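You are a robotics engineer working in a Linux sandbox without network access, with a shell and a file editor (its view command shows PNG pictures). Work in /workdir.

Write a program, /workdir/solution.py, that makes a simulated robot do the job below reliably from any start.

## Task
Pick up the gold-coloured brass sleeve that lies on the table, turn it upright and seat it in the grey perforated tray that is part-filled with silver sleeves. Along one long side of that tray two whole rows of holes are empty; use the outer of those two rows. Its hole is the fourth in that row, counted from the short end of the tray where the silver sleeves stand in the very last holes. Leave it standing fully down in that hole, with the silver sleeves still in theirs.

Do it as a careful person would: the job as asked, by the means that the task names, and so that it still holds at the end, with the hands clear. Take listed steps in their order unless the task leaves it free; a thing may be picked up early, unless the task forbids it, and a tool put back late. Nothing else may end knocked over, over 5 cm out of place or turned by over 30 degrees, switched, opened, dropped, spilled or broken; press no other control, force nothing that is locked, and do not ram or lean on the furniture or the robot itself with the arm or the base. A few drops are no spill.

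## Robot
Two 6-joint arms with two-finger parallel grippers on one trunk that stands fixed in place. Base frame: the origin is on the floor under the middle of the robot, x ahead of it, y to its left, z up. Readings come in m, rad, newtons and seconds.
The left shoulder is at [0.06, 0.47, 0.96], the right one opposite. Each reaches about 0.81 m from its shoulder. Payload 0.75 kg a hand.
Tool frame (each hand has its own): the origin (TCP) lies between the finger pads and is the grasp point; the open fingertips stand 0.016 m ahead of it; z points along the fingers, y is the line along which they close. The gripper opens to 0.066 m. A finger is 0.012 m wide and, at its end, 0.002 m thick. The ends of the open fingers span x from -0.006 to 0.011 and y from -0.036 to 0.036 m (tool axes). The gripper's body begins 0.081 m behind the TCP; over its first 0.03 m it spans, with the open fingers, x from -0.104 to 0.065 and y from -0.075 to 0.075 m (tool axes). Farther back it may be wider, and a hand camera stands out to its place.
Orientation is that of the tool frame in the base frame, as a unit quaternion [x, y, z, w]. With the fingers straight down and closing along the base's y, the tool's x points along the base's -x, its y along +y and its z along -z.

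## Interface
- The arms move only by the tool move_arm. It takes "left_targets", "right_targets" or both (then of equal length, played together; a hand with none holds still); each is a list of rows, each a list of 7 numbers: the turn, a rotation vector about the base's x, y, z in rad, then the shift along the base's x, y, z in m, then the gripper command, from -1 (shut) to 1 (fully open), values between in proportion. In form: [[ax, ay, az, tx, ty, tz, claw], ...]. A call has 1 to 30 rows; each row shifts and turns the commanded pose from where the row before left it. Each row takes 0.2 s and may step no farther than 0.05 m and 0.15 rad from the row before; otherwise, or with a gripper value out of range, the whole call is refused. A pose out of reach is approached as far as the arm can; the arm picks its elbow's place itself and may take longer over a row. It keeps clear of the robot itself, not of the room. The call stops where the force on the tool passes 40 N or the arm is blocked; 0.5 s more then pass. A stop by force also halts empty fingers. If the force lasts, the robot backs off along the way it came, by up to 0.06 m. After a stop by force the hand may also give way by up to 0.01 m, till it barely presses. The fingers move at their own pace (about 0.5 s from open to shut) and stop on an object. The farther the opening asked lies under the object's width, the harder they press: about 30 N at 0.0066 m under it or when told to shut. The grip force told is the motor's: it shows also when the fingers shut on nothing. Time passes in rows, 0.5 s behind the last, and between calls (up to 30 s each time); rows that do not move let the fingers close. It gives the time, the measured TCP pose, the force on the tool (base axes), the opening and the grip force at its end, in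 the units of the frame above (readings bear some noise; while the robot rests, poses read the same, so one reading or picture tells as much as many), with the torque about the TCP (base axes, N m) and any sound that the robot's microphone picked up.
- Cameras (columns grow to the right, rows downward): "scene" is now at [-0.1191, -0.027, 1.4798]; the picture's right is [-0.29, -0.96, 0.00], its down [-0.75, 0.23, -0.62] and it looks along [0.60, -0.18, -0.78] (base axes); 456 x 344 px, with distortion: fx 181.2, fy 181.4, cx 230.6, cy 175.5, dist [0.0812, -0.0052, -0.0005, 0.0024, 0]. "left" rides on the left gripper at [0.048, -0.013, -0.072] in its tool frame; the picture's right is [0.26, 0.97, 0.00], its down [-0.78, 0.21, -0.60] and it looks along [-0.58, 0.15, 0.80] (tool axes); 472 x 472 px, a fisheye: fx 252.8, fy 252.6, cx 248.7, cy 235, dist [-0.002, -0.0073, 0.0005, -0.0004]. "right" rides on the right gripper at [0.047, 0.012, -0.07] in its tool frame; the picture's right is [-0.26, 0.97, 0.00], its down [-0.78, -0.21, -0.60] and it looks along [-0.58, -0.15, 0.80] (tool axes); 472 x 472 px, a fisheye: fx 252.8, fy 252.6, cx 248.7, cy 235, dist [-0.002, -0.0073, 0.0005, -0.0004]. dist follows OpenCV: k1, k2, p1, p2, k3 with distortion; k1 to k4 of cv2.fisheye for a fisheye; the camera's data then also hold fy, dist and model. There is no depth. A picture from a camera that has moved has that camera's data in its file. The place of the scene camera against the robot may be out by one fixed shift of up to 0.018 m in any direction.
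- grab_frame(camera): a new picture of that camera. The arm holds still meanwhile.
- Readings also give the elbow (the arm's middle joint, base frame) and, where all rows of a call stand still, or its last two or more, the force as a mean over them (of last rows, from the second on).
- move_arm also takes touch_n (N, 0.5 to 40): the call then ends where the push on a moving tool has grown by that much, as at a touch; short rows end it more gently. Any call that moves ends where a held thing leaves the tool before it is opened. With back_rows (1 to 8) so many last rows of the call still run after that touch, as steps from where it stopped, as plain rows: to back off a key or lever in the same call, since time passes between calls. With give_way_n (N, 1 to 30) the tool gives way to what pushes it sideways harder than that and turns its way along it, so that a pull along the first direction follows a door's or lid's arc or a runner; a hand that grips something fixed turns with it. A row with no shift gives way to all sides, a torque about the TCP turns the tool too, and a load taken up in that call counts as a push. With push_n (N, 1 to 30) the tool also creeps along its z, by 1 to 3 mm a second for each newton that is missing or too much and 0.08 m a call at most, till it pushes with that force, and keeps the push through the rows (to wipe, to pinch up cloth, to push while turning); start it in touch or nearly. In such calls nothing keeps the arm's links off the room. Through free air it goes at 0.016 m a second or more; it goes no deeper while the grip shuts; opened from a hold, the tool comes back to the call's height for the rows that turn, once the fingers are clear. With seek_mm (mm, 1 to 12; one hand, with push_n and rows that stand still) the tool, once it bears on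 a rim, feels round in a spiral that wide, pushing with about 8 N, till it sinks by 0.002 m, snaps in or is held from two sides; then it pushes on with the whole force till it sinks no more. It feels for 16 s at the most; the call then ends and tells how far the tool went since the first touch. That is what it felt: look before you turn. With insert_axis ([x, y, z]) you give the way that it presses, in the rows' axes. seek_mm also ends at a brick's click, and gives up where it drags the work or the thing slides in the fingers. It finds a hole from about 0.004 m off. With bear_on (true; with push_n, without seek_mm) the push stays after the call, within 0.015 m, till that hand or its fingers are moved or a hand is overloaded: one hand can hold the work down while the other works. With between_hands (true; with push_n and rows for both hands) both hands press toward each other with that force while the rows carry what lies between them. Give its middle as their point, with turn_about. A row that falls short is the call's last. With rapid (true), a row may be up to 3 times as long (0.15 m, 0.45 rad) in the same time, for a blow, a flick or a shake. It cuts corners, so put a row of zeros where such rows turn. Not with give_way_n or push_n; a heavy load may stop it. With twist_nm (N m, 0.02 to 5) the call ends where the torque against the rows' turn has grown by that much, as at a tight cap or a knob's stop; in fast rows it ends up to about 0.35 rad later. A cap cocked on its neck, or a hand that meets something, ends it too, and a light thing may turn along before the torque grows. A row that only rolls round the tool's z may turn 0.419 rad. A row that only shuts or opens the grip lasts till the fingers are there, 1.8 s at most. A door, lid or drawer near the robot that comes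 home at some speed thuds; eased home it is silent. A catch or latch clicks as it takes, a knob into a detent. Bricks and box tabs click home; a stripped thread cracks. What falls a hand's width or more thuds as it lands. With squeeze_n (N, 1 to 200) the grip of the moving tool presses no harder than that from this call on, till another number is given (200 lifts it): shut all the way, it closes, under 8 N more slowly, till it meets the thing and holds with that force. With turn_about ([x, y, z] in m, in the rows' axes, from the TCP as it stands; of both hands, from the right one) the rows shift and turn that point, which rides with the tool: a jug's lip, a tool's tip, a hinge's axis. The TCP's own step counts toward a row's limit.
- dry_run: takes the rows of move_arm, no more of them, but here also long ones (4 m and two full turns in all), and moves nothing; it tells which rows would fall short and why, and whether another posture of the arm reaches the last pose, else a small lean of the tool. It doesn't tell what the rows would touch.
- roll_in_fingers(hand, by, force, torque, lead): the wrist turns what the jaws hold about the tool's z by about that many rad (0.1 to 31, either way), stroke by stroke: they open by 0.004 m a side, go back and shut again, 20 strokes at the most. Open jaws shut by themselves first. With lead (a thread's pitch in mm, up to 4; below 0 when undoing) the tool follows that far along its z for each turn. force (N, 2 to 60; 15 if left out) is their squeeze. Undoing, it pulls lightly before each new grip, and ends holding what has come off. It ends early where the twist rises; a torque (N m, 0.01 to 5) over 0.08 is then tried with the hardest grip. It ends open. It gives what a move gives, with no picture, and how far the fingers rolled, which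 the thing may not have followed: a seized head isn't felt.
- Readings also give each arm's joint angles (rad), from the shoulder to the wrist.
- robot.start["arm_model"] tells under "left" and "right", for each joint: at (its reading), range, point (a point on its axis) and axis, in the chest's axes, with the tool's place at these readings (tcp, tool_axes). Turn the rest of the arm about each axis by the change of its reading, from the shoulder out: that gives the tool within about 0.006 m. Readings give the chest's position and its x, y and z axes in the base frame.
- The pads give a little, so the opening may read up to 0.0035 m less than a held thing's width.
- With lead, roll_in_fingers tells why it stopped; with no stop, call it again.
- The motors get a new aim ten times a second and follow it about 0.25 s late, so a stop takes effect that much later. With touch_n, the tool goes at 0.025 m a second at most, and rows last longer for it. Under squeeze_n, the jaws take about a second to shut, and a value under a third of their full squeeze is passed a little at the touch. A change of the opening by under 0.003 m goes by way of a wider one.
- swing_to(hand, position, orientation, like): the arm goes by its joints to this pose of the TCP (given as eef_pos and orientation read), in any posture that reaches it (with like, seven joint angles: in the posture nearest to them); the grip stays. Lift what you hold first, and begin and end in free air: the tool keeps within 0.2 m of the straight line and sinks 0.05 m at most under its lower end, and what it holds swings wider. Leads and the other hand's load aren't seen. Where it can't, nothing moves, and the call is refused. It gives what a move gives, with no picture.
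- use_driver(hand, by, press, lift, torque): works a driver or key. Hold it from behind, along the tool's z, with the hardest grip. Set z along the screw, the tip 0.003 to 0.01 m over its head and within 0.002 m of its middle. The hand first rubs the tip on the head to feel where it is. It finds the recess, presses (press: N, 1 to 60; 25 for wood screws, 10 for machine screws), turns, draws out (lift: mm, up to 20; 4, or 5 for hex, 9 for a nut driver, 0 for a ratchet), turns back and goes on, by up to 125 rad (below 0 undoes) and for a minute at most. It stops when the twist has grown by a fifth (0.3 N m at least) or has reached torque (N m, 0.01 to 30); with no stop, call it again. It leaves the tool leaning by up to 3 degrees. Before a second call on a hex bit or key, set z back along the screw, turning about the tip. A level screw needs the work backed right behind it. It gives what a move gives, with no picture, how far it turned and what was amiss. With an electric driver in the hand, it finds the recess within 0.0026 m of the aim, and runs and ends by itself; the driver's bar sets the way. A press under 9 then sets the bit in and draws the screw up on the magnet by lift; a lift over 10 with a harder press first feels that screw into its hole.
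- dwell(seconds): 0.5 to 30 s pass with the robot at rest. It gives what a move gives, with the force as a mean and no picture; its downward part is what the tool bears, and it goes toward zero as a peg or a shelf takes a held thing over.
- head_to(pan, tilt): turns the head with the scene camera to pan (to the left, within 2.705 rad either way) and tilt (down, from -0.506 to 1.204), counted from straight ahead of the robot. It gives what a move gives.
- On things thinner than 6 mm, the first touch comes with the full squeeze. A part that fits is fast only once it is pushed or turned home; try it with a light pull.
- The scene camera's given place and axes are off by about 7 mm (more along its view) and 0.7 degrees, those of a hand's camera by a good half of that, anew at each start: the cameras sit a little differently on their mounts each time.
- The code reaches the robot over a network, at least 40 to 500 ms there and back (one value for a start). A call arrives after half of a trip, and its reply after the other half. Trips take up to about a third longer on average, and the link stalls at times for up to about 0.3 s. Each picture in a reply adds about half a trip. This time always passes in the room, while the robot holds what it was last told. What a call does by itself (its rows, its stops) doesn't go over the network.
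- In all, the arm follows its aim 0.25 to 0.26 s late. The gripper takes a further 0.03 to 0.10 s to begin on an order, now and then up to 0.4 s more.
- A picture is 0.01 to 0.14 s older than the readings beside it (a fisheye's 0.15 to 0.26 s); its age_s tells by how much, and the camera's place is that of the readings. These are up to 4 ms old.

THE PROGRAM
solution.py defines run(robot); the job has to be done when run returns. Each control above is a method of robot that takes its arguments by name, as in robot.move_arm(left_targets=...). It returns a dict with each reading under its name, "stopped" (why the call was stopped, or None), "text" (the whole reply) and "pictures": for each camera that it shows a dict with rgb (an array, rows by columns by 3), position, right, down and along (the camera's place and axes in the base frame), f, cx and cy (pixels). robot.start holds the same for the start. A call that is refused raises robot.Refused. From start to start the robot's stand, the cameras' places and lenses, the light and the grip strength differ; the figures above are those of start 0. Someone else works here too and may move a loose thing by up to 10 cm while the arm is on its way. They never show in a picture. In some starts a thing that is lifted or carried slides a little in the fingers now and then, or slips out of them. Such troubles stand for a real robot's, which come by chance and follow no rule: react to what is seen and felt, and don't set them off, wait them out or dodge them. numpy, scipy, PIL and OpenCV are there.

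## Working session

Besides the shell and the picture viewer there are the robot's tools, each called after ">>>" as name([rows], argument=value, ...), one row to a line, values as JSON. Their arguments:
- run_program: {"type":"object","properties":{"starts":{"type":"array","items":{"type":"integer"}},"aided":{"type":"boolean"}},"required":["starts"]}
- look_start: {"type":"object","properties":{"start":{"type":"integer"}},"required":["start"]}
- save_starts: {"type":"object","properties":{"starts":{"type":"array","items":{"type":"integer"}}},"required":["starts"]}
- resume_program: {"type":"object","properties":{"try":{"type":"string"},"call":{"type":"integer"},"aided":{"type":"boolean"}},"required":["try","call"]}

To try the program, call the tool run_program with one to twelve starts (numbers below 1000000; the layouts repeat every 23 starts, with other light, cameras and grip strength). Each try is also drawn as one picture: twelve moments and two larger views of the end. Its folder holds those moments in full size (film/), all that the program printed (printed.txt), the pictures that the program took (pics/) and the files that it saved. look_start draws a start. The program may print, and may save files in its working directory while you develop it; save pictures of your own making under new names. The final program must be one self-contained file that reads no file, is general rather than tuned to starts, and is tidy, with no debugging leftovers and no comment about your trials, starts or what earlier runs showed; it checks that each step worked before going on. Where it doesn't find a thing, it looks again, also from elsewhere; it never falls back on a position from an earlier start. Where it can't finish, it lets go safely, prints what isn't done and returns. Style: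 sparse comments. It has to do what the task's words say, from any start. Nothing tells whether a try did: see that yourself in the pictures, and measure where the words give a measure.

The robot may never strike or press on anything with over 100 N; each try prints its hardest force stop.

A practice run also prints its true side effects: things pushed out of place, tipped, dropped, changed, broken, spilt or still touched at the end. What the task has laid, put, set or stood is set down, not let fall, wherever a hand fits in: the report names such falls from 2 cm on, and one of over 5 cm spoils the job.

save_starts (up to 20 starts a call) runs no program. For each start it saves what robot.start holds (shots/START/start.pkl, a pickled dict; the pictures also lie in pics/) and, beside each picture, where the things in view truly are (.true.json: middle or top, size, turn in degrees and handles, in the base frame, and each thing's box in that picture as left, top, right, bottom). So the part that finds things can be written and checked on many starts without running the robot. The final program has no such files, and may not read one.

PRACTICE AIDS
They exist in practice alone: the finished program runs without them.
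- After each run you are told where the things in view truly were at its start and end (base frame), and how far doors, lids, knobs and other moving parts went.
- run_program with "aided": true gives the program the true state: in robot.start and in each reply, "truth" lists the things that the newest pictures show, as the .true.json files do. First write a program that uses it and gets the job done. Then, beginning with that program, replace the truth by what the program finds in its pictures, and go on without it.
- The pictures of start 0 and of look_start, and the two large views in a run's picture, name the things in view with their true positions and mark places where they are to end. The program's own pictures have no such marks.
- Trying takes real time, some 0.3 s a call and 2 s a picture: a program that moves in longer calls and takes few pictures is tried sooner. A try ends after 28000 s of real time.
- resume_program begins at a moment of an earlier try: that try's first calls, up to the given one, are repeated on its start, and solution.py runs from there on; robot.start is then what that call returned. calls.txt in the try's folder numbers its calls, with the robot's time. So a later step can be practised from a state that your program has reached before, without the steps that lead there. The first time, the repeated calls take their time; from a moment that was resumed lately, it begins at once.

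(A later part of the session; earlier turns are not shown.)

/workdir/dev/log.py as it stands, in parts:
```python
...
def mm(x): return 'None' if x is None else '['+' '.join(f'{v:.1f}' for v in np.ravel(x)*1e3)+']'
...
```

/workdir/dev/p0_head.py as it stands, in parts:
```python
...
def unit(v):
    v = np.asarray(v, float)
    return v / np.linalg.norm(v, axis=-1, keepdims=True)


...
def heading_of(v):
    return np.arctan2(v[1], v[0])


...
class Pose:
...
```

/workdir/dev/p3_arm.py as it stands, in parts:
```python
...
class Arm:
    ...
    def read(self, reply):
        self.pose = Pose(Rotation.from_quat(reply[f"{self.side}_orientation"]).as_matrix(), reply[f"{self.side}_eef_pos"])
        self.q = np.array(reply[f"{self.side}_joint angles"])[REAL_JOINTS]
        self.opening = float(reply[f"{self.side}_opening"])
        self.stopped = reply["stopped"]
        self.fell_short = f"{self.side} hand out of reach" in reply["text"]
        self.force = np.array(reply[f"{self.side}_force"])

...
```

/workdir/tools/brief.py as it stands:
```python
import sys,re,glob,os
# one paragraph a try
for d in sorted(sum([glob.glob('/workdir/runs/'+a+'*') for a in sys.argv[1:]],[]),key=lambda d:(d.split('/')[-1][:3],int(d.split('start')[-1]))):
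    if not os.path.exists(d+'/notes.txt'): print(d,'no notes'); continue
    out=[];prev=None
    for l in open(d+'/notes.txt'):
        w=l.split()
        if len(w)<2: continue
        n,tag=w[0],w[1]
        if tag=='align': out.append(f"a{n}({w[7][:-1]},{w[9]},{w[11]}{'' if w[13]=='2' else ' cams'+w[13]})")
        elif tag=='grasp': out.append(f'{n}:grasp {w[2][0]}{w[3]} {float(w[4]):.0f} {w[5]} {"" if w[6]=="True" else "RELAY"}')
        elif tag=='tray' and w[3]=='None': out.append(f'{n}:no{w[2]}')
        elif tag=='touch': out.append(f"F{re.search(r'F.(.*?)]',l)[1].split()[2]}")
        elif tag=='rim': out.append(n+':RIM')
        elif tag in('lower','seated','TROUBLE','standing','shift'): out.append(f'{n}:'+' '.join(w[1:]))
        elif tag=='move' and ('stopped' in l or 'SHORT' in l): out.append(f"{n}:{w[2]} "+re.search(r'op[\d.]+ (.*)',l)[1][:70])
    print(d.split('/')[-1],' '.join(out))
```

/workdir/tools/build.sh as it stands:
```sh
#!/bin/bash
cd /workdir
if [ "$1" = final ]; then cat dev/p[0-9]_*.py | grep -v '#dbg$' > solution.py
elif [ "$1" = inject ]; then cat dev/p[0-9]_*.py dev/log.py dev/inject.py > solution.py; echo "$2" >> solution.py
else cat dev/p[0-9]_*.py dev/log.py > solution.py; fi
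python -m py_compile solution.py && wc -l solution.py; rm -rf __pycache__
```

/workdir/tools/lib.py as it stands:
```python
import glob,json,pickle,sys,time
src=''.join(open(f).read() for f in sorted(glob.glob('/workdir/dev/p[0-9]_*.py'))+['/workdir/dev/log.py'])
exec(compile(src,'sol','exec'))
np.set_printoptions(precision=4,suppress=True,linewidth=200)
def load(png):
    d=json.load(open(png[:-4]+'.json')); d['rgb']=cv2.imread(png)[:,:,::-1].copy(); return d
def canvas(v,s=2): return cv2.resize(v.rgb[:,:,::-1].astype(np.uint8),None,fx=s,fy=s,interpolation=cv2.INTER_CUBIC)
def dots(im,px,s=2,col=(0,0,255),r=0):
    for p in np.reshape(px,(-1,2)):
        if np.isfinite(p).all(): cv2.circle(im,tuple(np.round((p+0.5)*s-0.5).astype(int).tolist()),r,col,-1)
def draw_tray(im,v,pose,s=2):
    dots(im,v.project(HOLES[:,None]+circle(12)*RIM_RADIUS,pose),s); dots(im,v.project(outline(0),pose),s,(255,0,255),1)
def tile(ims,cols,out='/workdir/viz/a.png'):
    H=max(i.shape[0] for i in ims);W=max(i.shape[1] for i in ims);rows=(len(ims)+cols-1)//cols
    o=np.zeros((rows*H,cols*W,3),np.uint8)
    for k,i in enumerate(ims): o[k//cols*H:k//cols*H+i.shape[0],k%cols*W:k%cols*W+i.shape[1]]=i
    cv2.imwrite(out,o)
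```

```bash
cd /workdir && for d in runs/01[1-5]_start*; do echo -n "$(basename $d) "; grep -m1 ' grasp ' $d/notes.txt | cut -c1-120; done; cat runs/015_start1022/printed.txt; grep -c . runs/015_start1022/calls.txt; tail -2 runs/015_start1022/calls.txt | cut -c1-200
```

```text
011_start2 5 grasp left 1 29.999999999999996 0.0
011_start3 5 grasp left 1 29.999999999999996 0.0
011_start4 011_start5 5 grasp left 1 29.999999999999996 0.0
011_start6 5 grasp left 1 29.999999999999996 0.0
011_start7 7 grasp left 1 22.0 0.0
012_start10 8 grasp left 1 18.0 0.0
012_start11 5 grasp left 1 29.999999999999996 0.0
012_start12 5 grasp left 1 29.999999999999996 0.0
012_start13 8 grasp left 1 18.0 0.0
012_start14 5 grasp left 1 29.999999999999996 0.0
012_start4 8 grasp left 1 18.0 0.0
012_start8 5 grasp left 1 29.999999999999996 0.0
012_start9 5 grasp left 1 29.999999999999996 0.0
013_start15 14 grasp right 1 26.0 0.2 True [-226.6 -73.1 -29.0 -227.2 -8.1 -29.0]
013_start16 5 grasp left 1 29.999999999999996 0.0 True [-259.6 -63.5 -29.0 -260.5 1.5 -29.0]
013_start17 18 grasp left -1 29.999999999999996 0.0 True [-253.0 -75.8 -29.0 -253.5 -10.8 -29.0]
013_start18 6 grasp left -1 26.0 0.0 True [-240.5 -21.9 -29.0 -241.3 -86.9 -29.0]
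013_start19 5 grasp left 1 29.999999999999996 0.0 True [-239.2 -73.7 -29.0 -240.5 -8.7 -29.0]
014_start15 9 grasp left 1 18.0 0.0 True [-249.0 -66.3 -29.0 -249.6 -1.3 -29.0]
014_start18 6 grasp left -1 29.999999999999996 0.0 True [-251.1 6.5 -29.0 -251.9 -58.3 -29.0]
014_start20 6 grasp left 1 29.999999999999996 0.0 True [-249.5 -65.7 -29.0 -250.0 -0.8 -29.0]
014_start21 6 grasp left 1 29.999999999999996 0.0 True [-250.2 -69.2 -29.0 -250.7 -4.3 -29.0]
015_start1022 9 grasp left 1 18.0 0.0 True [-249.7 -66.5 -29.0 -250.3 -1.5 -29.0]
015_start2047 6 grasp left 1 22.0 0.0 True [-249.0 -61.9 -29.0 -249.9 3.0 -29.0]
015_start3101 6 grasp left 1 29.999999999999996 0.0 True [-249.0 -65.7 -29.0 -249.0 -0.7 -29.0]
015_start4444 6 grasp left 1 29.999999999999996 0.0 True [-250.2 -68.4 -29.0 -250.8 -3.5 -29.0]
015_start5210 6 grasp left 1 18.0 0.0 True [-242.4 -85.2 -29.0 -248.7 -20.5 -29.0]
015_start6006 6 grasp left 1 22.0 0.0 True [-250.9 -71.0 -29.0 -252.8 -6.0 -29.0]
015_start7389 6 grasp left 1 22.0 0.0 True [-250.7 -68.5 -29.0 -251.5 -3.5 -29.0]
015_start8123 9 grasp left -1 18.0 0.0 True [-248.2 17.2 -29.0 -253.3 -47.6 -29.0]
The brass sleeve is seated.
95
94 136.8 s move_arm
95 141.9 s move_arm
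```

View /workdir/runs/015_start8123/film.png

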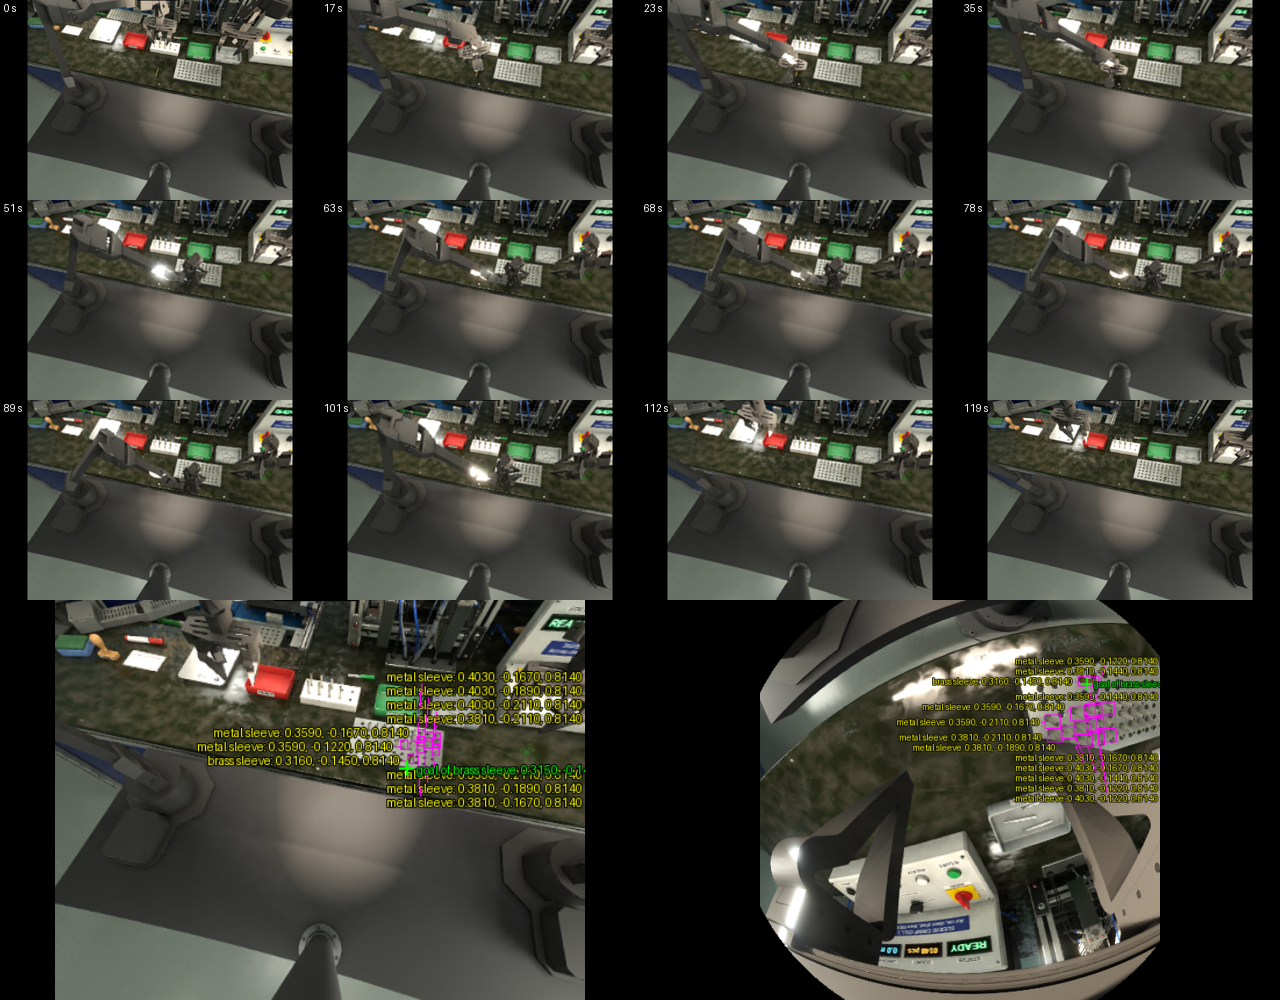

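```bash
cd /workdir && tools/build.sh inject "MODES=['move']"
```

```text
1346 solution.py
```

>>> run_program(starts=[15,16,17,18,20,21], aided=true)

```text
start 15: the program ran to its end; ended at 209 s after 174 calls; force stops 0; side effects: none; picture: runs/016_start15/film.png
truly, at the start (base frame, m): brass sleeve middle [0.338, 0.149, 0.784], turned -90.0 degrees; front row tray hole top [0.315, -0.144, 0.782], turned -90.0 degrees; metal sleeve middle [0.403, -0.011, 0.814], turned -82.0 degrees; metal sleeve middle [0.381, -0.034, 0.814], turned 94.0 degrees; metal sleeve middle [0.403, -0.034, 0.814], turned -59.0 degrees; metal sleeve middle [0.359, -0.078, 0.814], turned -44.0 degrees; metal sleeve middle [0.359, -0.1, 0.814], turned -21.0 degrees; metal sleeve middle [0.359, -0.056, 0.814], turned -67.0 degrees; metal sleeve middle [0.359, -0.122, 0.814], turned 2.0 degrees; metal sleeve middle [0.522, 0.14, 0.818], turned -10.0 degrees; metal sleeve middle [0.522, 0.104, 0.818], turned 30.0 degrees; metal sleeve middle [0.381, -0.056, 0.814], turned 117.0 degrees; metal sleeve middle [0.359, -0.144, 0.814], turned 25.0 degrees; metal sleeve middle [0.381, -0.078, 0.814], turned 140.0 degrees; metal sleeve middle [0.522, 0.176, 0.818], turned -50.0 degrees; metal sleeve middle [0.381, -0.122, 0.814], turned 163.0 degrees
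truly, at the end (base frame, m): brass sleeve middle [0.315, -0.145, 0.814], turned 34.0 degrees; front row tray hole top [0.315, -0.144, 0.782], turned -90.0 degrees; metal sleeve middle [0.359, -0.211, 0.814], turned 71.0 degrees; metal sleeve middle [0.381, -0.211, 0.814], turned -105.0 degrees; metal sleeve middle [0.403, -0.211, 0.814], turned 125.0 degrees; metal sleeve middle [0.381, -0.189, 0.814], turned -128.0 degrees; metal sleeve middle [0.359, -0.167, 0.814], turned 48.0 degrees; metal sleeve middle [0.403, -0.189, 0.814], turned 102.0 degrees; metal sleeve middle [0.381, -0.167, 0.814], turned -151.0 degrees; metal sleeve middle [0.403, -0.167, 0.814], turned 79.0 degrees; metal sleeve middle [0.359, -0.144, 0.814], turned 25.0 degrees; metal sleeve middle [0.381, -0.144, 0.814], turned -174.0 degrees; metal sleeve middle [0.403, -0.144, 0.814], turned 56.0 degrees; metal sleeve middle [0.359, -0.122, 0.814], turned 2.0 degrees; metal sleeve middle [0.381, -0.122, 0.814], turned 163.0 degrees; metal sleeve middle [0.403, -0.122, 0.814], turned 33.0 degrees
Trouble: injected move
Trouble: the sleeve has moved
The brass sleeve is seated.

start 16: the program ran to its end; ended at 159 s after 142 calls; force stops 0; side effects: none; picture: runs/016_start16/film.png
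truly, at the start (base frame, m): brass sleeve middle [0.388, 0.149, 0.784], turned -90.0 degrees; front row tray hole top [0.365, -0.144, 0.782], turned -90.0 degrees; metal sleeve middle [0.409, -0.167, 0.814], turned 48.0 degrees; metal sleeve middle [0.409, -0.144, 0.814], turned 25.0 degrees; metal sleeve middle [0.409, -0.122, 0.814], turned 2.0 degrees; metal sleeve middle [0.409, -0.211, 0.814], turned 71.0 degrees; metal sleeve middle [0.409, -0.1, 0.814], turned -21.0 degrees; metal sleeve middle [0.431, -0.167, 0.814], turned -151.0 degrees; metal sleeve middle [0.431, -0.144, 0.814], turned -174.0 degrees; metal sleeve middle [0.431, -0.189, 0.814], turned -128.0 degrees; metal sleeve middle [0.431, -0.122, 0.814], turned 163.0 degrees; metal sleeve middle [0.409, -0.078, 0.814], turned -44.0 degrees; metal sleeve middle [0.431, -0.211, 0.814], turned -105.0 degrees; metal sleeve middle [0.453, -0.167, 0.814], turned 79.0 degrees; metal sleeve middle [0.453, -0.144, 0.814], turned 56.0 degrees; metal sleeve middle [0.409, -0.056, 0.814], turned -67.0 degrees
truly, at the end (base frame, m): brass sleeve middle [0.365, -0.146, 0.814], turned 30.0 degrees; front row tray hole top [0.365, -0.144, 0.782], turned -90.0 degrees; metal sleeve middle [0.409, -0.211, 0.814], turned 71.0 degrees; metal sleeve middle [0.431, -0.211, 0.814], turned -105.0 degrees; metal sleeve middle [0.431, -0.189, 0.814], turned -128.0 degrees; metal sleeve middle [0.453, -0.211, 0.814], turned 125.0 degrees; metal sleeve middle [0.409, -0.167, 0.814], turned 48.0 degrees; metal sleeve middle [0.453, -0.189, 0.814], turned 102.0 degrees; metal sleeve middle [0.431, -0.167, 0.814], turned -151.0 degrees; metal sleeve middle [0.409, -0.144, 0.814], turned 25.0 degrees; metal sleeve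 middle [0.453, -0.167, 0.814], turned 79.0 degrees; metal sleeve middle [0.431, -0.144, 0.814], turned -174.0 degrees; metal sleeve middle [0.409, -0.122, 0.814], turned 2.0 degrees; metal sleeve middle [0.453, -0.144, 0.814], turned 56.0 degrees; metal sleeve middle [0.431, -0.122, 0.814], turned 163.0 degrees; metal sleeve middle [0.409, -0.1, 0.814], turned -21.0 degrees
Trouble: injected move
Trouble: the sleeve has moved
The brass sleeve is seated.

start 17: the program ran to its end; ended at 174 s after 147 calls; force stops 0; side effects: none; picture: runs/016_start17/film.png
truly, at the start (base frame, m): brass sleeve middle [0.338, 0.149, 0.784], turned -90.0 degrees; front row tray hole top [0.315, -0.144, 0.782], turned -90.0 degrees; metal sleeve middle [0.359, -0.1, 0.814], turned -21.0 degrees; metal sleeve middle [0.359, -0.122, 0.814], turned 2.0 degrees; metal sleeve middle [0.359, -0.078, 0.814], turned -44.0 degrees; metal sleeve middle [0.359, -0.144, 0.814], turned 25.0 degrees; metal sleeve middle [0.381, -0.122, 0.814], turned 163.0 degrees; metal sleeve middle [0.359, -0.056, 0.814], turned -67.0 degrees; metal sleeve middle [0.381, -0.078, 0.814], turned 140.0 degrees; metal sleeve middle [0.381, -0.144, 0.814], turned -174.0 degrees; metal sleeve middle [0.381, -0.056, 0.814], turned 117.0 degrees; metal sleeve middle [0.359, -0.166, 0.814], turned 48.0 degrees; metal sleeve middle [0.403, -0.1, 0.814], turned 10.0 degrees; metal sleeve middle [0.403, -0.122, 0.814], turned 33.0 degrees; metal sleeve middle [0.403, -0.078, 0.814], turned -13.0 degrees; metal sleeve middle [0.381, -0.166, 0.814], turned -151.0 degrees
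truly, at the end (base frame, m): brass sleeve middle [0.316, -0.145, 0.814], turned -121.0 degrees; front row tray hole top [0.315, -0.144, 0.782], turned -90.0 degrees; metal sleeve middle [0.359, -0.211, 0.814], turned 71.0 degrees; metal sleeve middle [0.381, -0.211, 0.814], turned -105.0 degrees; metal sleeve middle [0.403, -0.211, 0.814], turned 125.0 degrees; metal sleeve middle [0.381, -0.189, 0.814], turned -128.0 degrees; metal sleeve middle [0.359, -0.166, 0.814], turned 48.0 degrees; metal sleeve middle [0.403, -0.189, 0.814], turned 102.0 degrees; metal sleeve middle [0.381, -0.166, 0.814], turned -151.0 degrees; metal sleeve middle [0.403, -0.166, 0.814], turned 79.0 degrees; metal sleeve middle [0.359, -0.144, 0.814], turned 25.0 degrees; metal sleeve middle [0.381, -0.144, 0.814], turned -174.0 degrees; metal sleeve middle [0.403, -0.144, 0.814], turned 56.0 degrees; metal sleeve middle [0.359, -0.122, 0.814], turned 2.0 degrees; metal sleeve middle [0.381, -0.122, 0.814], turned 163.0 degrees; metal sleeve middle [0.403, -0.122, 0.814], turned 33.0 degrees
Trouble: injected move
Trouble: the sleeve has moved
The brass sleeve is seated.

start 18: the program ran to its end; ended at 193 s after 144 calls; force stops 0; side effects: none; picture: runs/016_start18/film.png
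truly, at the start (base frame, m): brass sleeve middle [0.388, 0.149, 0.784], turned -90.0 degrees; front row tray hole top [0.365, -0.144, 0.782], turned -90.0 degrees; metal sleeve middle [0.409, -0.122, 0.814], turned 2.0 degrees; metal sleeve middle [0.409, -0.1, 0.814], turned -21.0 degrees; metal sleeve middle [0.409, -0.144, 0.814], turned 25.0 degrees; metal sleeve middle [0.409, -0.078, 0.814], turned -44.0 degrees; metal sleeve middle [0.409, -0.166, 0.814], turned 48.0 degrees; metal sleeve middle [0.409, -0.056, 0.814], turned -67.0 degrees; metal sleeve middle [0.431, -0.122, 0.814], turned 163.0 degrees; metal sleeve middle [0.431, -0.144, 0.814], turned -174.0 degrees; metal sleeve middle [0.431, -0.078, 0.814], turned 140.0 degrees; metal sleeve middle [0.431, -0.166, 0.814], turned -151.0 degrees; metal sleeve middle [0.431, -0.056, 0.814], turned 117.0 degrees; metal sleeve middle [0.453, -0.122, 0.814], turned 33.0 degrees; metal sleeve middle [0.453, -0.1, 0.814], turned 10.0 degrees; part-filled sleeve tray middle [0.42, -0.1, 0.796], turned -90.0 degrees
truly, at the end (base frame, m): brass sleeve middle [0.364, -0.145, 0.814], turned 26.0 degrees; front row tray hole top [0.365, -0.144, 0.782], turned -90.0 degrees; metal sleeve middle [0.409, -0.211, 0.814], turned 71.0 degrees; metal sleeve middle [0.431, -0.211, 0.814], turned -105.0 degrees; metal sleeve middle [0.431, -0.189, 0.814], turned -128.0 degrees; metal sleeve middle [0.453, -0.211, 0.814], turned 125.0 degrees; metal sleeve middle [0.409, -0.166, 0.814], turned 48.0 degrees; metal sleeve middle [0.453, -0.189, 0.814], turned 102.0 degrees; metal sleeve middle [0.431, -0.167, 0.814], turned -151.0 degrees; metal sleeve middle [0.409, -0.144, 0.814], turned 25.0 degrees; metal sleeve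 middle [0.453, -0.166, 0.814], turned 79.0 degrees; metal sleeve middle [0.431, -0.144, 0.814], turned -174.0 degrees; metal sleeve middle [0.409, -0.122, 0.814], turned 2.0 degrees; metal sleeve middle [0.453, -0.144, 0.814], turned 56.0 degrees; metal sleeve middle [0.431, -0.122, 0.814], turned 163.0 degrees; metal sleeve middle [0.409, -0.1, 0.814], turned -21.0 degrees
Trouble: injected move
Trouble: the sleeve has moved
The brass sleeve is seated.

start 20: the program ran to its end; ended at 179 s after 143 calls; force stops 0; side effects: none; picture: runs/016_start20/film.png
truly, at the start (base frame, m): brass sleeve middle [0.388, 0.149, 0.784], turned -90.0 degrees; front row tray hole top [0.365, -0.144, 0.782], turned -90.0 degrees; metal sleeve middle [0.409, -0.122, 0.814], turned 2.0 degrees; metal sleeve middle [0.409, -0.144, 0.814], turned 25.0 degrees; metal sleeve middle [0.409, -0.1, 0.814], turned -21.0 degrees; metal sleeve middle [0.409, -0.166, 0.814], turned 48.0 degrees; metal sleeve middle [0.409, -0.078, 0.814], turned -44.0 degrees; metal sleeve middle [0.431, -0.122, 0.814], turned 163.0 degrees; metal sleeve middle [0.431, -0.144, 0.814], turned -174.0 degrees; metal sleeve middle [0.409, -0.056, 0.814], turned -67.0 degrees; metal sleeve middle [0.431, -0.166, 0.814], turned -151.0 degrees; metal sleeve middle [0.431, -0.078, 0.814], turned 140.0 degrees; metal sleeve middle [0.409, -0.211, 0.814], turned 71.0 degrees; metal sleeve middle [0.431, -0.189, 0.814], turned -128.0 degrees; metal sleeve middle [0.453, -0.122, 0.814], turned 33.0 degrees; metal sleeve middle [0.453, -0.144, 0.814], turned 56.0 degrees
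truly, at the end (base frame, m): brass sleeve middle [0.364, -0.144, 0.814], turned -149.0 degrees; front row tray hole top [0.363, -0.146, 0.782], turned -90.0 degrees; metal sleeve middle [0.407, -0.212, 0.814], turned 71.0 degrees; metal sleeve middle [0.429, -0.212, 0.814], turned -105.0 degrees; metal sleeve middle [0.429, -0.19, 0.814], turned -128.0 degrees; metal sleeve middle [0.407, -0.168, 0.814], turned 48.0 degrees; metal sleeve middle [0.451, -0.19, 0.814], turned 102.0 degrees; metal sleeve middle [0.429, -0.168, 0.814], turned -151.0 degrees; metal sleeve middle [0.407, -0.146, 0.814], turned 25.0 degrees; metal sleeve middle [0.451, -0.168, 0.814], turned 79.0 degrees; metal sleeve middle [0.429, -0.146, 0.814], turned -174.0 degrees; metal sleeve middle [0.407, -0.124, 0.814], turned 2.0 degrees; metal sleeve middle [0.429, -0.124, 0.814], turned 163.0 degrees; metal sleeve middle [0.407, -0.101, 0.814], turned -21.0 degrees; metal sleeve middle [0.451, -0.124, 0.814], turned 33.0 degrees; part-filled sleeve tray middle [0.418, -0.101, 0.796], turned -90.0 degrees
Trouble: injected move
Trouble: the sleeve has moved
The brass sleeve is seated.

start 21: the program ran to its end; ended at 199 s after 173 calls; force stops 0; side effects: none; picture: runs/016_start21/film.png
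truly, at the start (base frame, m): brass sleeve middle [0.388, 0.149, 0.784], turned -90.0 degrees; front row tray hole top [0.365, -0.144, 0.782], turned -90.0 degrees; metal sleeve middle [0.409, -0.1, 0.814], turned -21.0 degrees; metal sleeve middle [0.409, -0.078, 0.814], turned -44.0 degrees; metal sleeve middle [0.409, -0.122, 0.814], turned 2.0 degrees; metal sleeve middle [0.409, -0.056, 0.814], turned -67.0 degrees; metal sleeve middle [0.409, -0.144, 0.814], turned 25.0 degrees; metal sleeve middle [0.409, -0.166, 0.814], turned 48.0 degrees; metal sleeve middle [0.431, -0.078, 0.814], turned 140.0 degrees; metal sleeve middle [0.431, -0.122, 0.814], turned 163.0 degrees; metal sleeve middle [0.431, -0.056, 0.814], turned 117.0 degrees; metal sleeve middle [0.431, -0.144, 0.814], turned -174.0 degrees; metal sleeve middle [0.431, -0.034, 0.814], turned 94.0 degrees; metal sleeve middle [0.431, -0.166, 0.814], turned -151.0 degrees; part-filled sleeve tray middle [0.42, -0.1, 0.796], turned -90.0 degrees; metal sleeve middle [0.409, -0.211, 0.814], turned 71.0 degrees
truly, at the end (base frame, m): brass sleeve middle [0.366, -0.145, 0.814], turned -116.0 degrees; front row tray hole top [0.365, -0.144, 0.782], turned -90.0 degrees; metal sleeve middle [0.409, -0.211, 0.814], turned 71.0 degrees; metal sleeve middle [0.431, -0.211, 0.814], turned -105.0 degrees; metal sleeve middle [0.409, -0.167, 0.814], turned 48.0 degrees; metal sleeve middle [0.453, -0.189, 0.814], turned 102.0 degrees; metal sleeve middle [0.431, -0.167, 0.814], turned -151.0 degrees; metal sleeve middle [0.409, -0.144, 0.814], turned 25.0 degrees; metal sleeve middle [0.431, -0.144, 0.814], turned -174.0 degrees; metal sleeve middle [0.409, -0.122, 0.814], turned 2.0 degrees; metal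 sleeve middle [0.453, -0.144, 0.814], turned 56.0 degrees; metal sleeve middle [0.431, -0.122, 0.814], turned 163.0 degrees; metal sleeve middle [0.409, -0.1, 0.814], turned -21.0 degrees; metal sleeve middle [0.453, -0.122, 0.814], turned 33.0 degrees; part-filled sleeve tray middle [0.42, -0.1, 0.796], turned -90.0 degrees; metal sleeve middle [0.409, -0.078, 0.814], turned -44.0 degrees
Trouble: injected move
Trouble: the sleeve has moved
The brass sleeve is seated.
```

```bash
cd /workdir && python3 tools/brief.py 016
```

```text
016_start15 9:grasp l1 18 0.0  12:nol F16.2 57:TROUBLE INJECT move [375.8 134.1 778.9 388.7 197.8 778.9] 57:TROUBLE injected move 61:grasp l1 18 0.0  63:TROUBLE the sleeve has moved 64:grasp l1 26 0.0  F14.2 a98(36.4,6.52,5.0) a104(13.2,0.67,3.7) a110(5.7,1.99,0.3) 121:RIM a126(14.8,10.96,12.6) a132(9.0,5.30,1.1) a135(10.2,0.25,0.7) a141(5.0,0.45,0.5) a148(-7.5,0.79,0.2) 152:lower False [16.7] 162:lower True [33.0] 170:seated [0.8 1.2 -1.7] 2
016_start16 6:grasp l1 30 0.0  F12.9 49:TROUBLE INJECT move [376.0 84.7 779.7 422.5 39.3 779.7] 49:TROUBLE injected move 50:grasp l1 30 0.0  52:TROUBLE the sleeve has moved 53:grasp l1 30 0.0  F14.6 a92(33.8,2.85,2.6) a98(11.4,2.13,2.5) a104(8.5,0.30,0.7) a108(5.8,0.54,0.3) a116(-8.5,0.57,0.8) 120:lower False [17.0] 130:lower True [31.3] 138:seated [1.6 0.8 -1.0] 2
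016_start17 10:grasp l1 18 0.0  F19.9 53:TROUBLE INJECT move [378.5 244.2 775.2 360.2 181.8 775.2] 53:TROUBLE injected move 57:grasp l1 18 0.0  61:TROUBLE the sleeve has moved 62:grasp l1 30 0.0  F13.7 a97(34.0,2.09,2.3) a103(12.4,1.13,2.6) a109(6.6,0.58,2.6) a121(-7.2,1.51,2.6) 125:lower False [16.5] 127:nol 135:lower True [30.5] 143:seated [0.2 1.9 -0.5] 2
016_start18 6:grasp l-1 30 0.0  F13.9 53:TROUBLE INJECT move [315.7 196.4 776.9 334.0 134.0 776.9] 53:TROUBLE injected move 54:grasp l1 30 0.0  57:TROUBLE the sleeve has moved 58:grasp l1 30 0.0  61:nol F11.3 a96(36.7,2.92,3.8) a102(13.3,1.84,0.7) a108(5.7,0.88,0.9) a119(-7.3,0.92,0.4) 122:lower False [15.6] 132:lower True [31.3] 140:seated [1.4 -0.2 -0.7] 2
016_start20 6:grasp l1 30 0.0  F13.8 51:TROUBLE INJECT move [416.2 171.4 774.2 375.8 222.3 774.2] 51:TROUBLE injected move 52:grasp l1 30 0.0  54:TROUBLE the sleeve has moved 55:grasp l1 22 0.0  59:nol F16.1 85:nol 89:nol a89(44.2,5.13,5.3) 95:nol a95(19.8,2.28,1.4) 99:nol a99(7.3,0.88,1.0) 111:nol a111(-8.5,2.94,2.7) 114:lower False [15.4] 116:nol 127:lower True [32.3] 134:nol 135:seated [0.2 0.6 0.0] 1
016_start21 6:grasp l1 30 0.0  F12.6 57:TROUBLE INJECT move [341.1 154.1 792.1 283.2 183.7 792.1] 57:TROUBLE injected move 58:grasp l1 30 0.0  62:TROUBLE the sleeve has moved 65:grasp l1 22 0.0  67:nol F15.7 98:nol 102:nol a102(32.1,9.33,5.1) 107:nol a107(19.7,0.38,0.2) 112:nol a112(5.6,0.42,0.6) 122:RIM a127(10.3,1.22,4.3) 133:nol a133(8.6,0.87,0.1) 137:nol a137(4.0,0.28,0.7) 144:nol a144(-8.3,0.89,1.1) 147:lower False [15.6] 149:nol 157:lower True [31.2] 164:nol 165:seated [0.7 1.5 -0.5] 1
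```

```bash
cd /workdir && awk '$1>=96 && $1<=135' runs/016_start20/notes.txt | cut -c1-230; echo; awk '$1>=110 && $1<=128' runs/016_start15/notes.txt | cut -c1-230;
```

```text
96 move l p[335.0 -139.3 864.7] q[1.26 0.82 1.44 -2.24 0.51 2.48] lead[4 9 -23 26 2 -18] sl[-0. 1. -1. -1. 1. 1.] F[-4.5 13.3 6.7] op0.006
97 move l p[335.6 -140.9 867.4] q[1.26 0.82 1.43 -2.24 0.51 2.48] lead[4 7 -22 23 4 -16] sl[-0. 0.9 -1. -1. 1. 1.] F[-4.7 11.7 5.4] op0.006
99 tray r cam[218.0 -117.4 124.6] d[-0.5 -0.4 0.7] r[0. -0.2 -0.1] rim[17. 0.08 0.17] opt[2.34 0.84 1.49 0.12 1.39 0.]
99 tray l None rim[] opt[0.74 0.02 0.64 0. 0.63 0.03]
99 sight [[True, True], [True, True]][33, 28]
99 sight [[True, True], [True, True]][34, 29]
99 align [-0.4 -0.8 72.3 0.7 -0.6 7.3] off 0.88 lean 1.0 cams 2 held[-14.3 -1.4 15.2 48.0 -0.6 34.0]
100 move l p[334.9 -141.4 864.3] q[1.26 0.83 1.43 -2.25 0.51 2.49] lead[4 12 -22 28 8 -25] sl[-0. 1. -1. -1. 1. 1.] F[-2.6 7.7 6.2] op0.006
101 move l p[336.0 -139.9 862.9] q[1.26 0.83 1.43 -2.22 0.51 2.46] lead[4 12 -20 24 10 -17] sl[-0. 1. -0.7 1. 1. -1.] F[-2.3 10.4 4.7] op0.006
102 move l p[335.2 -141.7 864.3] q[1.26 0.83 1.43 -2.25 0.51 2.48] lead[4 12 -20 31 10 -23] sl[-0. 1. -0.7 -1. 1. 1.] F[-2.7 5.1 4.] op0.006
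103 move l p[336.0 -139.9 862.4] q[1.26 0.83 1.43 -2.22 0.51 2.46] lead[4 10 -20 30 10 -17] sl[-0. 0.9 -0.7 1. 1. -1.] F[-2.7 10.3 5.4] op0.006
104 move l p[335.5 -140.9 863.4] q[1.26 0.83 1.43 -2.24 0.52 2.48] lead[4 10 -20 28 8 -23] sl[-0. 0.9 -0.7 -1. 0.5 1.] F[-0.4 4.8 4.3] op0.006
105 move l p[335.4 -141.0 863.4] q[1.26 0.83 1.43 -2.24 0.52 2.48] lead[4 10 -20 42 8 -42] sl[0. 0.9 -0.7 1. 0.5 -1.] F[-0.1 -0.7 3.8] op0.006
106 move l p[335.7 -140.0 860.5] q[1.26 0.83 1.43 -2.24 0.52 2.46] lead[4 13 -20 34 6 -30] sl[0. 1. -0.7 1. -0. -1.] F[-2.5 7. 4.4] op0.006
107 move l p[335.3 -140.4 854.8] q[1.26 0.85 1.43 -2.26 0.52 2.5] lead[-1 9 -20 21 3 -16] sl[-1. 1. -0.7 -1. -0.8 1.] F[-4.3 7.7 4.1] op0.006
108 move l p[337.2 -141.0 855.7] q[1.25 0.85 1.43 -2.3 0.52 2.53] lead[3 12 -20 37 3 -27] sl[-1. 1. -0.7 -1. -0.8 1.] F[-5.1 9.2 6.2] op0.006
109 move l p[336.3 -140.2 851.4] q[1.25 0.85 1.43 -2.28 0.5 2.52] lead[3 10 -20 38 6 -33] sl[-1. 0.9 -0.7 1. -1. -1.] F[-3.9 9.9 3.2] op0.006
111 tray r cam[218.1 -117.8 124.2] d[-0.3 -0.1 0.3] r[-0.1 -0.1 -0.] rim[14. 0.08 0.16] opt[2.27 0.61 1.25 0. 1.21 0.05]
111 tray l None rim[] opt[]
111 sight [[True, False], [True, False]][37, 27]
111 sight [[True, False], [True, False]][36, 26]
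111 align [-0.7 1.4 56.5 -2.8 -0.8 -8.5] off 2.94 lean 2.7 cams 2 held[-14.9 -0.5 15.6 48.1 0.4 31.5]
112 move l p[338.9 -142.0 848.7] q[1.24 0.86 1.43 -2.38 0.5 2.59] lead[7 12 -20 41 6 -30] sl[-1. 1. -0.7 -1. -1. 1.] F[-2.6 7.9 6.7] op0.0058
113 move l p[338.5 -142.1 847.0] q[1.24 0.87 1.43 -2.39 0.5 2.6] lead[9 12 -18 38 -1 -25] sl[-0. 1. -0.4 -1. -1. 1.] F[0. 4.8 6.] op0.0058
114 move l p[338.2 -141.7 844.3] q[1.24 0.87 1.43 -2.39 0.5 2.6] lead[11 13 -18 38 -1 -25] sl[1. 1. -0.4 -1. -1. 1.] F[-0.3 2.3 2.9] op0.0058
114 lower False [15.4]
116 tray r cam[217.8 -118.0 123.6] d[-0.3 -0.1 -0.5] r[0.1 0. -0.1] rim[13. 0.07 0.14] opt[2.31 0.62 1.16 0.33 1.05 0.]
116 tray l None rim[] opt[]
116 sight [[True, False], [True, False]][35, 26]
116 sight [[True, False], [True, False]][35, 26]
117 move l p[339.5 -143.0 842.3] q[1.24 0.89 1.43 -2.47 0.56 2.67] lead[13 13 -20 24 1 -17] sl[1. 1. -0.7 -1. 1. 1.] F[1.5 5.3 6.9] op0.0064
118 move l p[337.5 -142.1 838.9] q[1.26 0.92 1.43 -2.48 0.66 2.68] lead[17 11 -18 26 1 -18] sl[1. 1. -0.4 -0.5 1. 1.] F[4.2 0.5 5.] op0.0064
119 move l p[337.2 -141.7 837.3] q[1.26 0.93 1.43 -2.48 0.66 2.69] lead[20 14 -18 26 -3 -16] sl[1. 1. -0.4 -0.5 1. 1.] F[2.7 6. 5.9] op0.0064
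120 move l p[336.9 -141.2 834.2] q[1.26 0.93 1.43 -2.47 0.66 2.69] lead[21 13 -18 22 -3 -8] sl[1. 1. -0.4 1. 1. 1.] F[2.3 9.3 7.] op0.0064
121 move l p[337.2 -141.2 830.1] q[1.26 0.94 1.43 -2.5 0.68 2.72] lead[24 12 -18 18 -2 -8] sl[1. 1. -0.4 -1. 1. 1.] F[0.6 12.2 8.9] op0.0064
122 move l p[337.0 -141.1 828.2] q[1.26 0.95 1.43 -2.5 0.68 2.72] lead[25 12 -17 12 -7 -6] sl[1. 1. -0.3 -1. 1. 1.] F[2.7 8. 8.1] op0.0064
123 move l p[336.8 -141.2 827.8] q[1.26 0.95 1.43 -2.51 0.68 2.72] lead[26 17 -17 7 -7 0] sl[1. 1. -0.3 -1. 1. 1.] F[4.3 6.9 7.7] op0.0064
124 move l p[335.2 -141.8 825.9] q[1.26 0.96 1.43 -2.53 0.69 2.74] lead[26 16 -17 17 -11 -10] sl[1. 1. -0.3 -1. 0. 1.] F[4. 2.9 8.] op0.0064
125 move l p[335.2 -141.8 825.8] q[1.26 0.96 1.43 -2.53 0.69 2.74] lead[26 20 -17 18 -11 -17] sl[1. 1. -0.3 -0.8 0. -1.] F[5.4 2.9 7.6] op0.0064
126 move l p[335.1 -141.8 825.8] q[1.26 0.96 1.43 -2.53 0.69 2.74] lead[26 24 -17 20 -12 -17] sl[1. 1. -0.3 -0.3 -0.2 -1.] F[6. -1.8 7.4] op0.0064
127 move l p[335.1 -141.8 825.6] q[1.26 0.96 1.43 -2.54 0.7 2.74] lead[26 27 -18 25 -18 -19] sl[1. 1. -0.4 -1. 1. -1.] F[2.2 7.4 9.1] op0.0064
127 lower True [32.3]
128 move l p[335.1 -141.9 825.7] q[1.26 0.96 1.43 -2.54 0.69 2.74] lead[26 16 -12 29 -20 -21] sl[1. 0.5 0.4 0. -1. -1.] F[6.9 -1.9 3.6] op0.0064
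129 move l p[324.2 -144.9 820.5] q[1.27 0.96 1.44 -2.54 0.68 2.73] lead[11 14 -18 27 -8 -19] sl[1. 0.4 1. -0.5 -1. -0.5] F[1.8 -0.2 4.8] op0.0246
130 move l p[320.3 -144.9 839.6] q[1.28 0.91 1.46 -2.52 0.67 2.71] lead[7 -35 -9 28 -1 -23] sl[1. -1. 1. 1. -1. -1.] F[5.9 -17.1 -11.] op0.0243
131 move l p[322.9 -145.5 850.8] q[1.27 0.88 1.46 -2.5 0.64 2.69] lead[1 -34 -11 33 1 -28] sl[-1. -1. 0.7 1. -1. -1.] F[2.1 -10.7 -11.6] op0.0243
132 move l p[306.7 -120.4 859.5] q[1.3 0.8 1.61 -2.5 0.71 2.72] lead[8 -32 -11 37 5 -25] sl[1. -1. 1. -1. 1. 1.] F[5.5 -16.2 -9.6] op0.0243
133 move l p[292.9 -107.4 863.0] q[1.32 0.75 1.7 -2.52 0.75 2.75] lead[6 -30 -8 26 5 -14] sl[1. -1. 1. -1. 1. 1.] F[4.5 -14.2 -10.6] op0.0243
134 tray l None rim[] opt[]
135 tray r cam[217.2 -115.4 122.3] d[-0.5 2.6 -1.0] r[0. 0.3 0.2] rim[24. 0.05 0.2] opt[3.12 1. 1.49 0.03 1.37 0.23]
135 seated [0.2 0.6 0.0] 1

110 tray r cam[221.7 -126.8 124.8] d[0.2 -0.0 -0.1] r[0.1 0. 0.] rim[19. -0.02 0.2] opt[2.75 1. 1.35 0.09 0.95 -0.03]
110 tray l cam[-30.0 -135.4 58.0] d[-1.3 -0.1 -0.0] r[-0.3 0.5 0.1] rim[13. 0.04 0.27] opt[1.24 0.57 0.66 0.01 0.62 0.]
110 sight [[True, True], [True, True]][37, 31]
110 sight [[True, True], [True, True]][37, 31]
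110 align [-2.1 -0.2 70.7 -2.0 0.1 5.7] off 1.99 lean 0.3 cams 2 held[-16.0 3.2 14.5 40.0 2.9 47.5]
111 move l p[300.2 -133.6 875.6] q[1.29 0.71 1.47 -1.66 0.31 1.95] lead[10 12 -20 38 17 -26] sl[1. 1. -0.6 -1. -1. 1.] F[-2.8 10.5 6.4] op0.0063
112 move l p[299.6 -132.3 872.5] q[1.29 0.71 1.47 -1.63 0.31 1.92] lead[10 10 -20 22 17 -15] sl[1. 0.9 -0.6 1. -1. -1.] F[-2.5 11.4 4.5] op0.0064
113 move l p[298.1 -134.2 874.5] q[1.29 0.71 1.47 -1.66 0.31 1.94] lead[6 9 -18 15 17 -8] sl[1. 0.9 -0.3 -1. -1. 1.] F[-2.1 13.3 4.3] op0.0063
114 move l p[301.3 -132.6 874.7] q[1.29 0.71 1.47 -1.65 0.33 1.95] lead[6 9 -18 16 17 -13] sl[1. 0.9 -0.3 1. 1. 1.] F[-3.1 14.5 4.6] op0.0063
115 move l p[300.4 -133.6 875.9] q[1.29 0.71 1.46 -1.67 0.33 1.96] lead[6 9 -16 38 17 -33] sl[1. 0.9 -0. -1. 1. 1.] F[-2. 11.3 5.9] op0.0063
116 move l p[300.1 -132.8 874.2] q[1.29 0.71 1.46 -1.64 0.33 1.93] lead[7 7 -16 35 17 -29] sl[1. 0.8 -0. 1. 1. -1.] F[-1.1 4.1 3.1] op0.0063
117 move l p[299.7 -133.3 872.7] q[1.29 0.72 1.46 -1.66 0.33 1.96] lead[6 14 -16 30 17 -23] sl[0.5 1. -0. -1. 1. 1.] F[-1.6 4.7 5.4] op0.0063
118 move l p[299.9 -133.9 872.1] q[1.29 0.72 1.46 -1.68 0.33 1.97] lead[6 18 -16 44 17 -38] sl[0.5 1. -0. -1. 1. 1.] F[0. 0. 5.] op0.0063
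119 move l p[299.8 -134.0 872.0] q[1.29 0.72 1.46 -1.68 0.33 1.97] lead[6 21 -16 62 17 -54] sl[0.5 1. -0. 1. 1. -1.] F[1.6 -0.9 6.9] op0.0063
120 move l p[299.9 -133.8 872.0] q[1.29 0.72 1.46 -1.65 0.34 1.94] lead[6 25 -11 46 15 -38] sl[0.5 1. -1. 1. 0.5 -1.] F[-1.4 6.4 6.7] op0.0064
121 move l p[299.8 -133.9 872.0] q[1.29 0.72 1.46 -1.65 0.34 1.94] lead[6 27 -11 48 15 -38] sl[0.5 1. -1. 1. 0.5 -1.] F[-1. 4. 9.3] op0.0064
121 rim l p[299.8 -133.9 872.0] q[1.29 0.72 1.46 -1.65 0.34 1.94] lead[6 27 -11 48 15 -38] sl[0.5 1. -1. 1. 0.5 -1.] F[-1. 4. 9.3] op0.0064
122 move l p[290.9 -127.3 865.3] q[1.34 0.73 1.42 -1.34 0.45 1.72] lead[7 18 -25 20 24 -13] sl[1. 1. -1. 1. 1. -1.] F[-2.3 15.4 4.4] op0.0064
123 move l p[296.9 -133.9 878.3] q[1.34 0.73 1.38 -1.35 0.48 1.73] lead[5 13 -26 5 21 0] sl[-0. 1. -1. -1. 1. 1.] F[-3.6 15.8 4.3] op0.0064
124 move l p[297.8 -136.3 884.4] q[1.34 0.74 1.38 -1.42 0.5 1.8] lead[8 11 -25 20 23 -15] sl[1. 0.9 -0.9 -1. 1. 1.] F[-1.3 12.8 5.4] op0.0064
126 tray r cam[222.0 -126.9 125.0] d[0.2 -0.1 0.3] r[0. 0. 0.] rim[21. -0.06 0.21] opt[2.82 1. 1.15 -0.03 1. 0.03]
126 tray l cam[-13.1 -147.8 63.4] d[1.4 -1.3 2.1] r[-0.1 0.5 0.5] rim[14. 0. 0.3] opt[1.31 0.57 0.74 0.15 0.63 0.07]
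126 sight [[False, True], [True, True]][34, 36]
126 sight [[False, True], [True, True]][34, 36]
126 align [-1.0 -3.8 78.2 8.7 6.7 14.8] off 10.96 lean 12.6 cams 2 held[-15.2 3.6 12.2 33.1 2.6 55.7]
127 move l p[291.0 -138.7 884.5] q[1.35 0.74 1.31 -1.1 0.53 1.51] lead[3 8 -19 9 14 -2] sl[1. 0.8 -1. 1. 1. -1.] F[-4.4 19.5 3.6] op0.0064
128 move l p[292.9 -137.7 887.2] q[1.32 0.74 1.24 -0.8 0.56 1.21] lead[-2 8 -24 4 16 -4] sl[-1. 0.8 -1. 1. 1. -1.] F[-4.9 19.3 1.6] op0.0064
```

```bash
cd /workdir && cat > /tmp/t1.py <<'E'
exec(open('/workdir/tools/lib.py').read())
C=pickle.load(open('runs/016_start15/log.pkl','rb'))
foot=np.array([40.0,2.9,47.5])/1e3; top=np.array([-16.0,3.2,14.5])/1e3
for i in list(range(110,129)):
    n,k,r=C[i]
    if 'left_eef_pos' not in r: print(i,n); continue
    P=Pose(Rotation.from_quat(r['left_orientation']).as_matrix(),r['left_eef_pos'])
    print(i,n,mm(P(foot)),mm(unit(P(top)-P(foot))),np.round(np.degrees(heading_of(P.R[:,2])),1), len(k.get('left_targets',[])))
E
python3 /tmp/t1.py
```

```text
110 grab_frame
111 move_arm [312.1 -149.7 816.7] [63.0 38.5 997.3] -52.7 2
112 move_arm [311.0 -147.7 813.4] [71.8 28.0 997.0] -52.4 2
113 move_arm [309.9 -150.1 815.6] [63.0 34.3 997.4] -52.8 2
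114 move_arm [313.2 -148.6 815.8] [69.0 43.7 996.7] -51.5 2
115 move_arm [313.0 -149.7 817.2] [54.8 42.4 997.6] -51.8 2
116 move_arm [312.2 -148.5 815.3] [62.7 36.1 997.4] -51.7 2
117 move_arm [311.5 -149.2 813.8] [69.0 41.5 996.8] -51.7 2
118 move_arm [312.0 -150.0 813.3] [62.4 41.9 997.2] -52.0 2
119 move_arm [312.1 -150.1 813.2] [60.5 42.0 997.3] -51.8 2
120 move_arm [312.0 -149.5 813.1] [63.9 36.6 997.3] -51.6 2
121 move_arm [312.0 -149.7 813.1] [61.1 36.8 997.5] -51.6 2
122 move_arm [302.2 -138.3 805.2] [99.7 -13.3 994.9] -45.2 3
123 move_arm [309.8 -146.3 818.8] [77.1 17.1 996.9] -44.0 2
124 move_arm [312.3 -150.2 825.6] [53.2 45.3 997.6] -43.4 2
125 grab_frame
126 grab_frame
127 move_arm [300.9 -148.6 823.9] [131.6 -17.5 991.1] -42.9 3
128 move_arm [297.7 -144.0 825.5] [212.0 -79.0 974.1] -44.3 3
```

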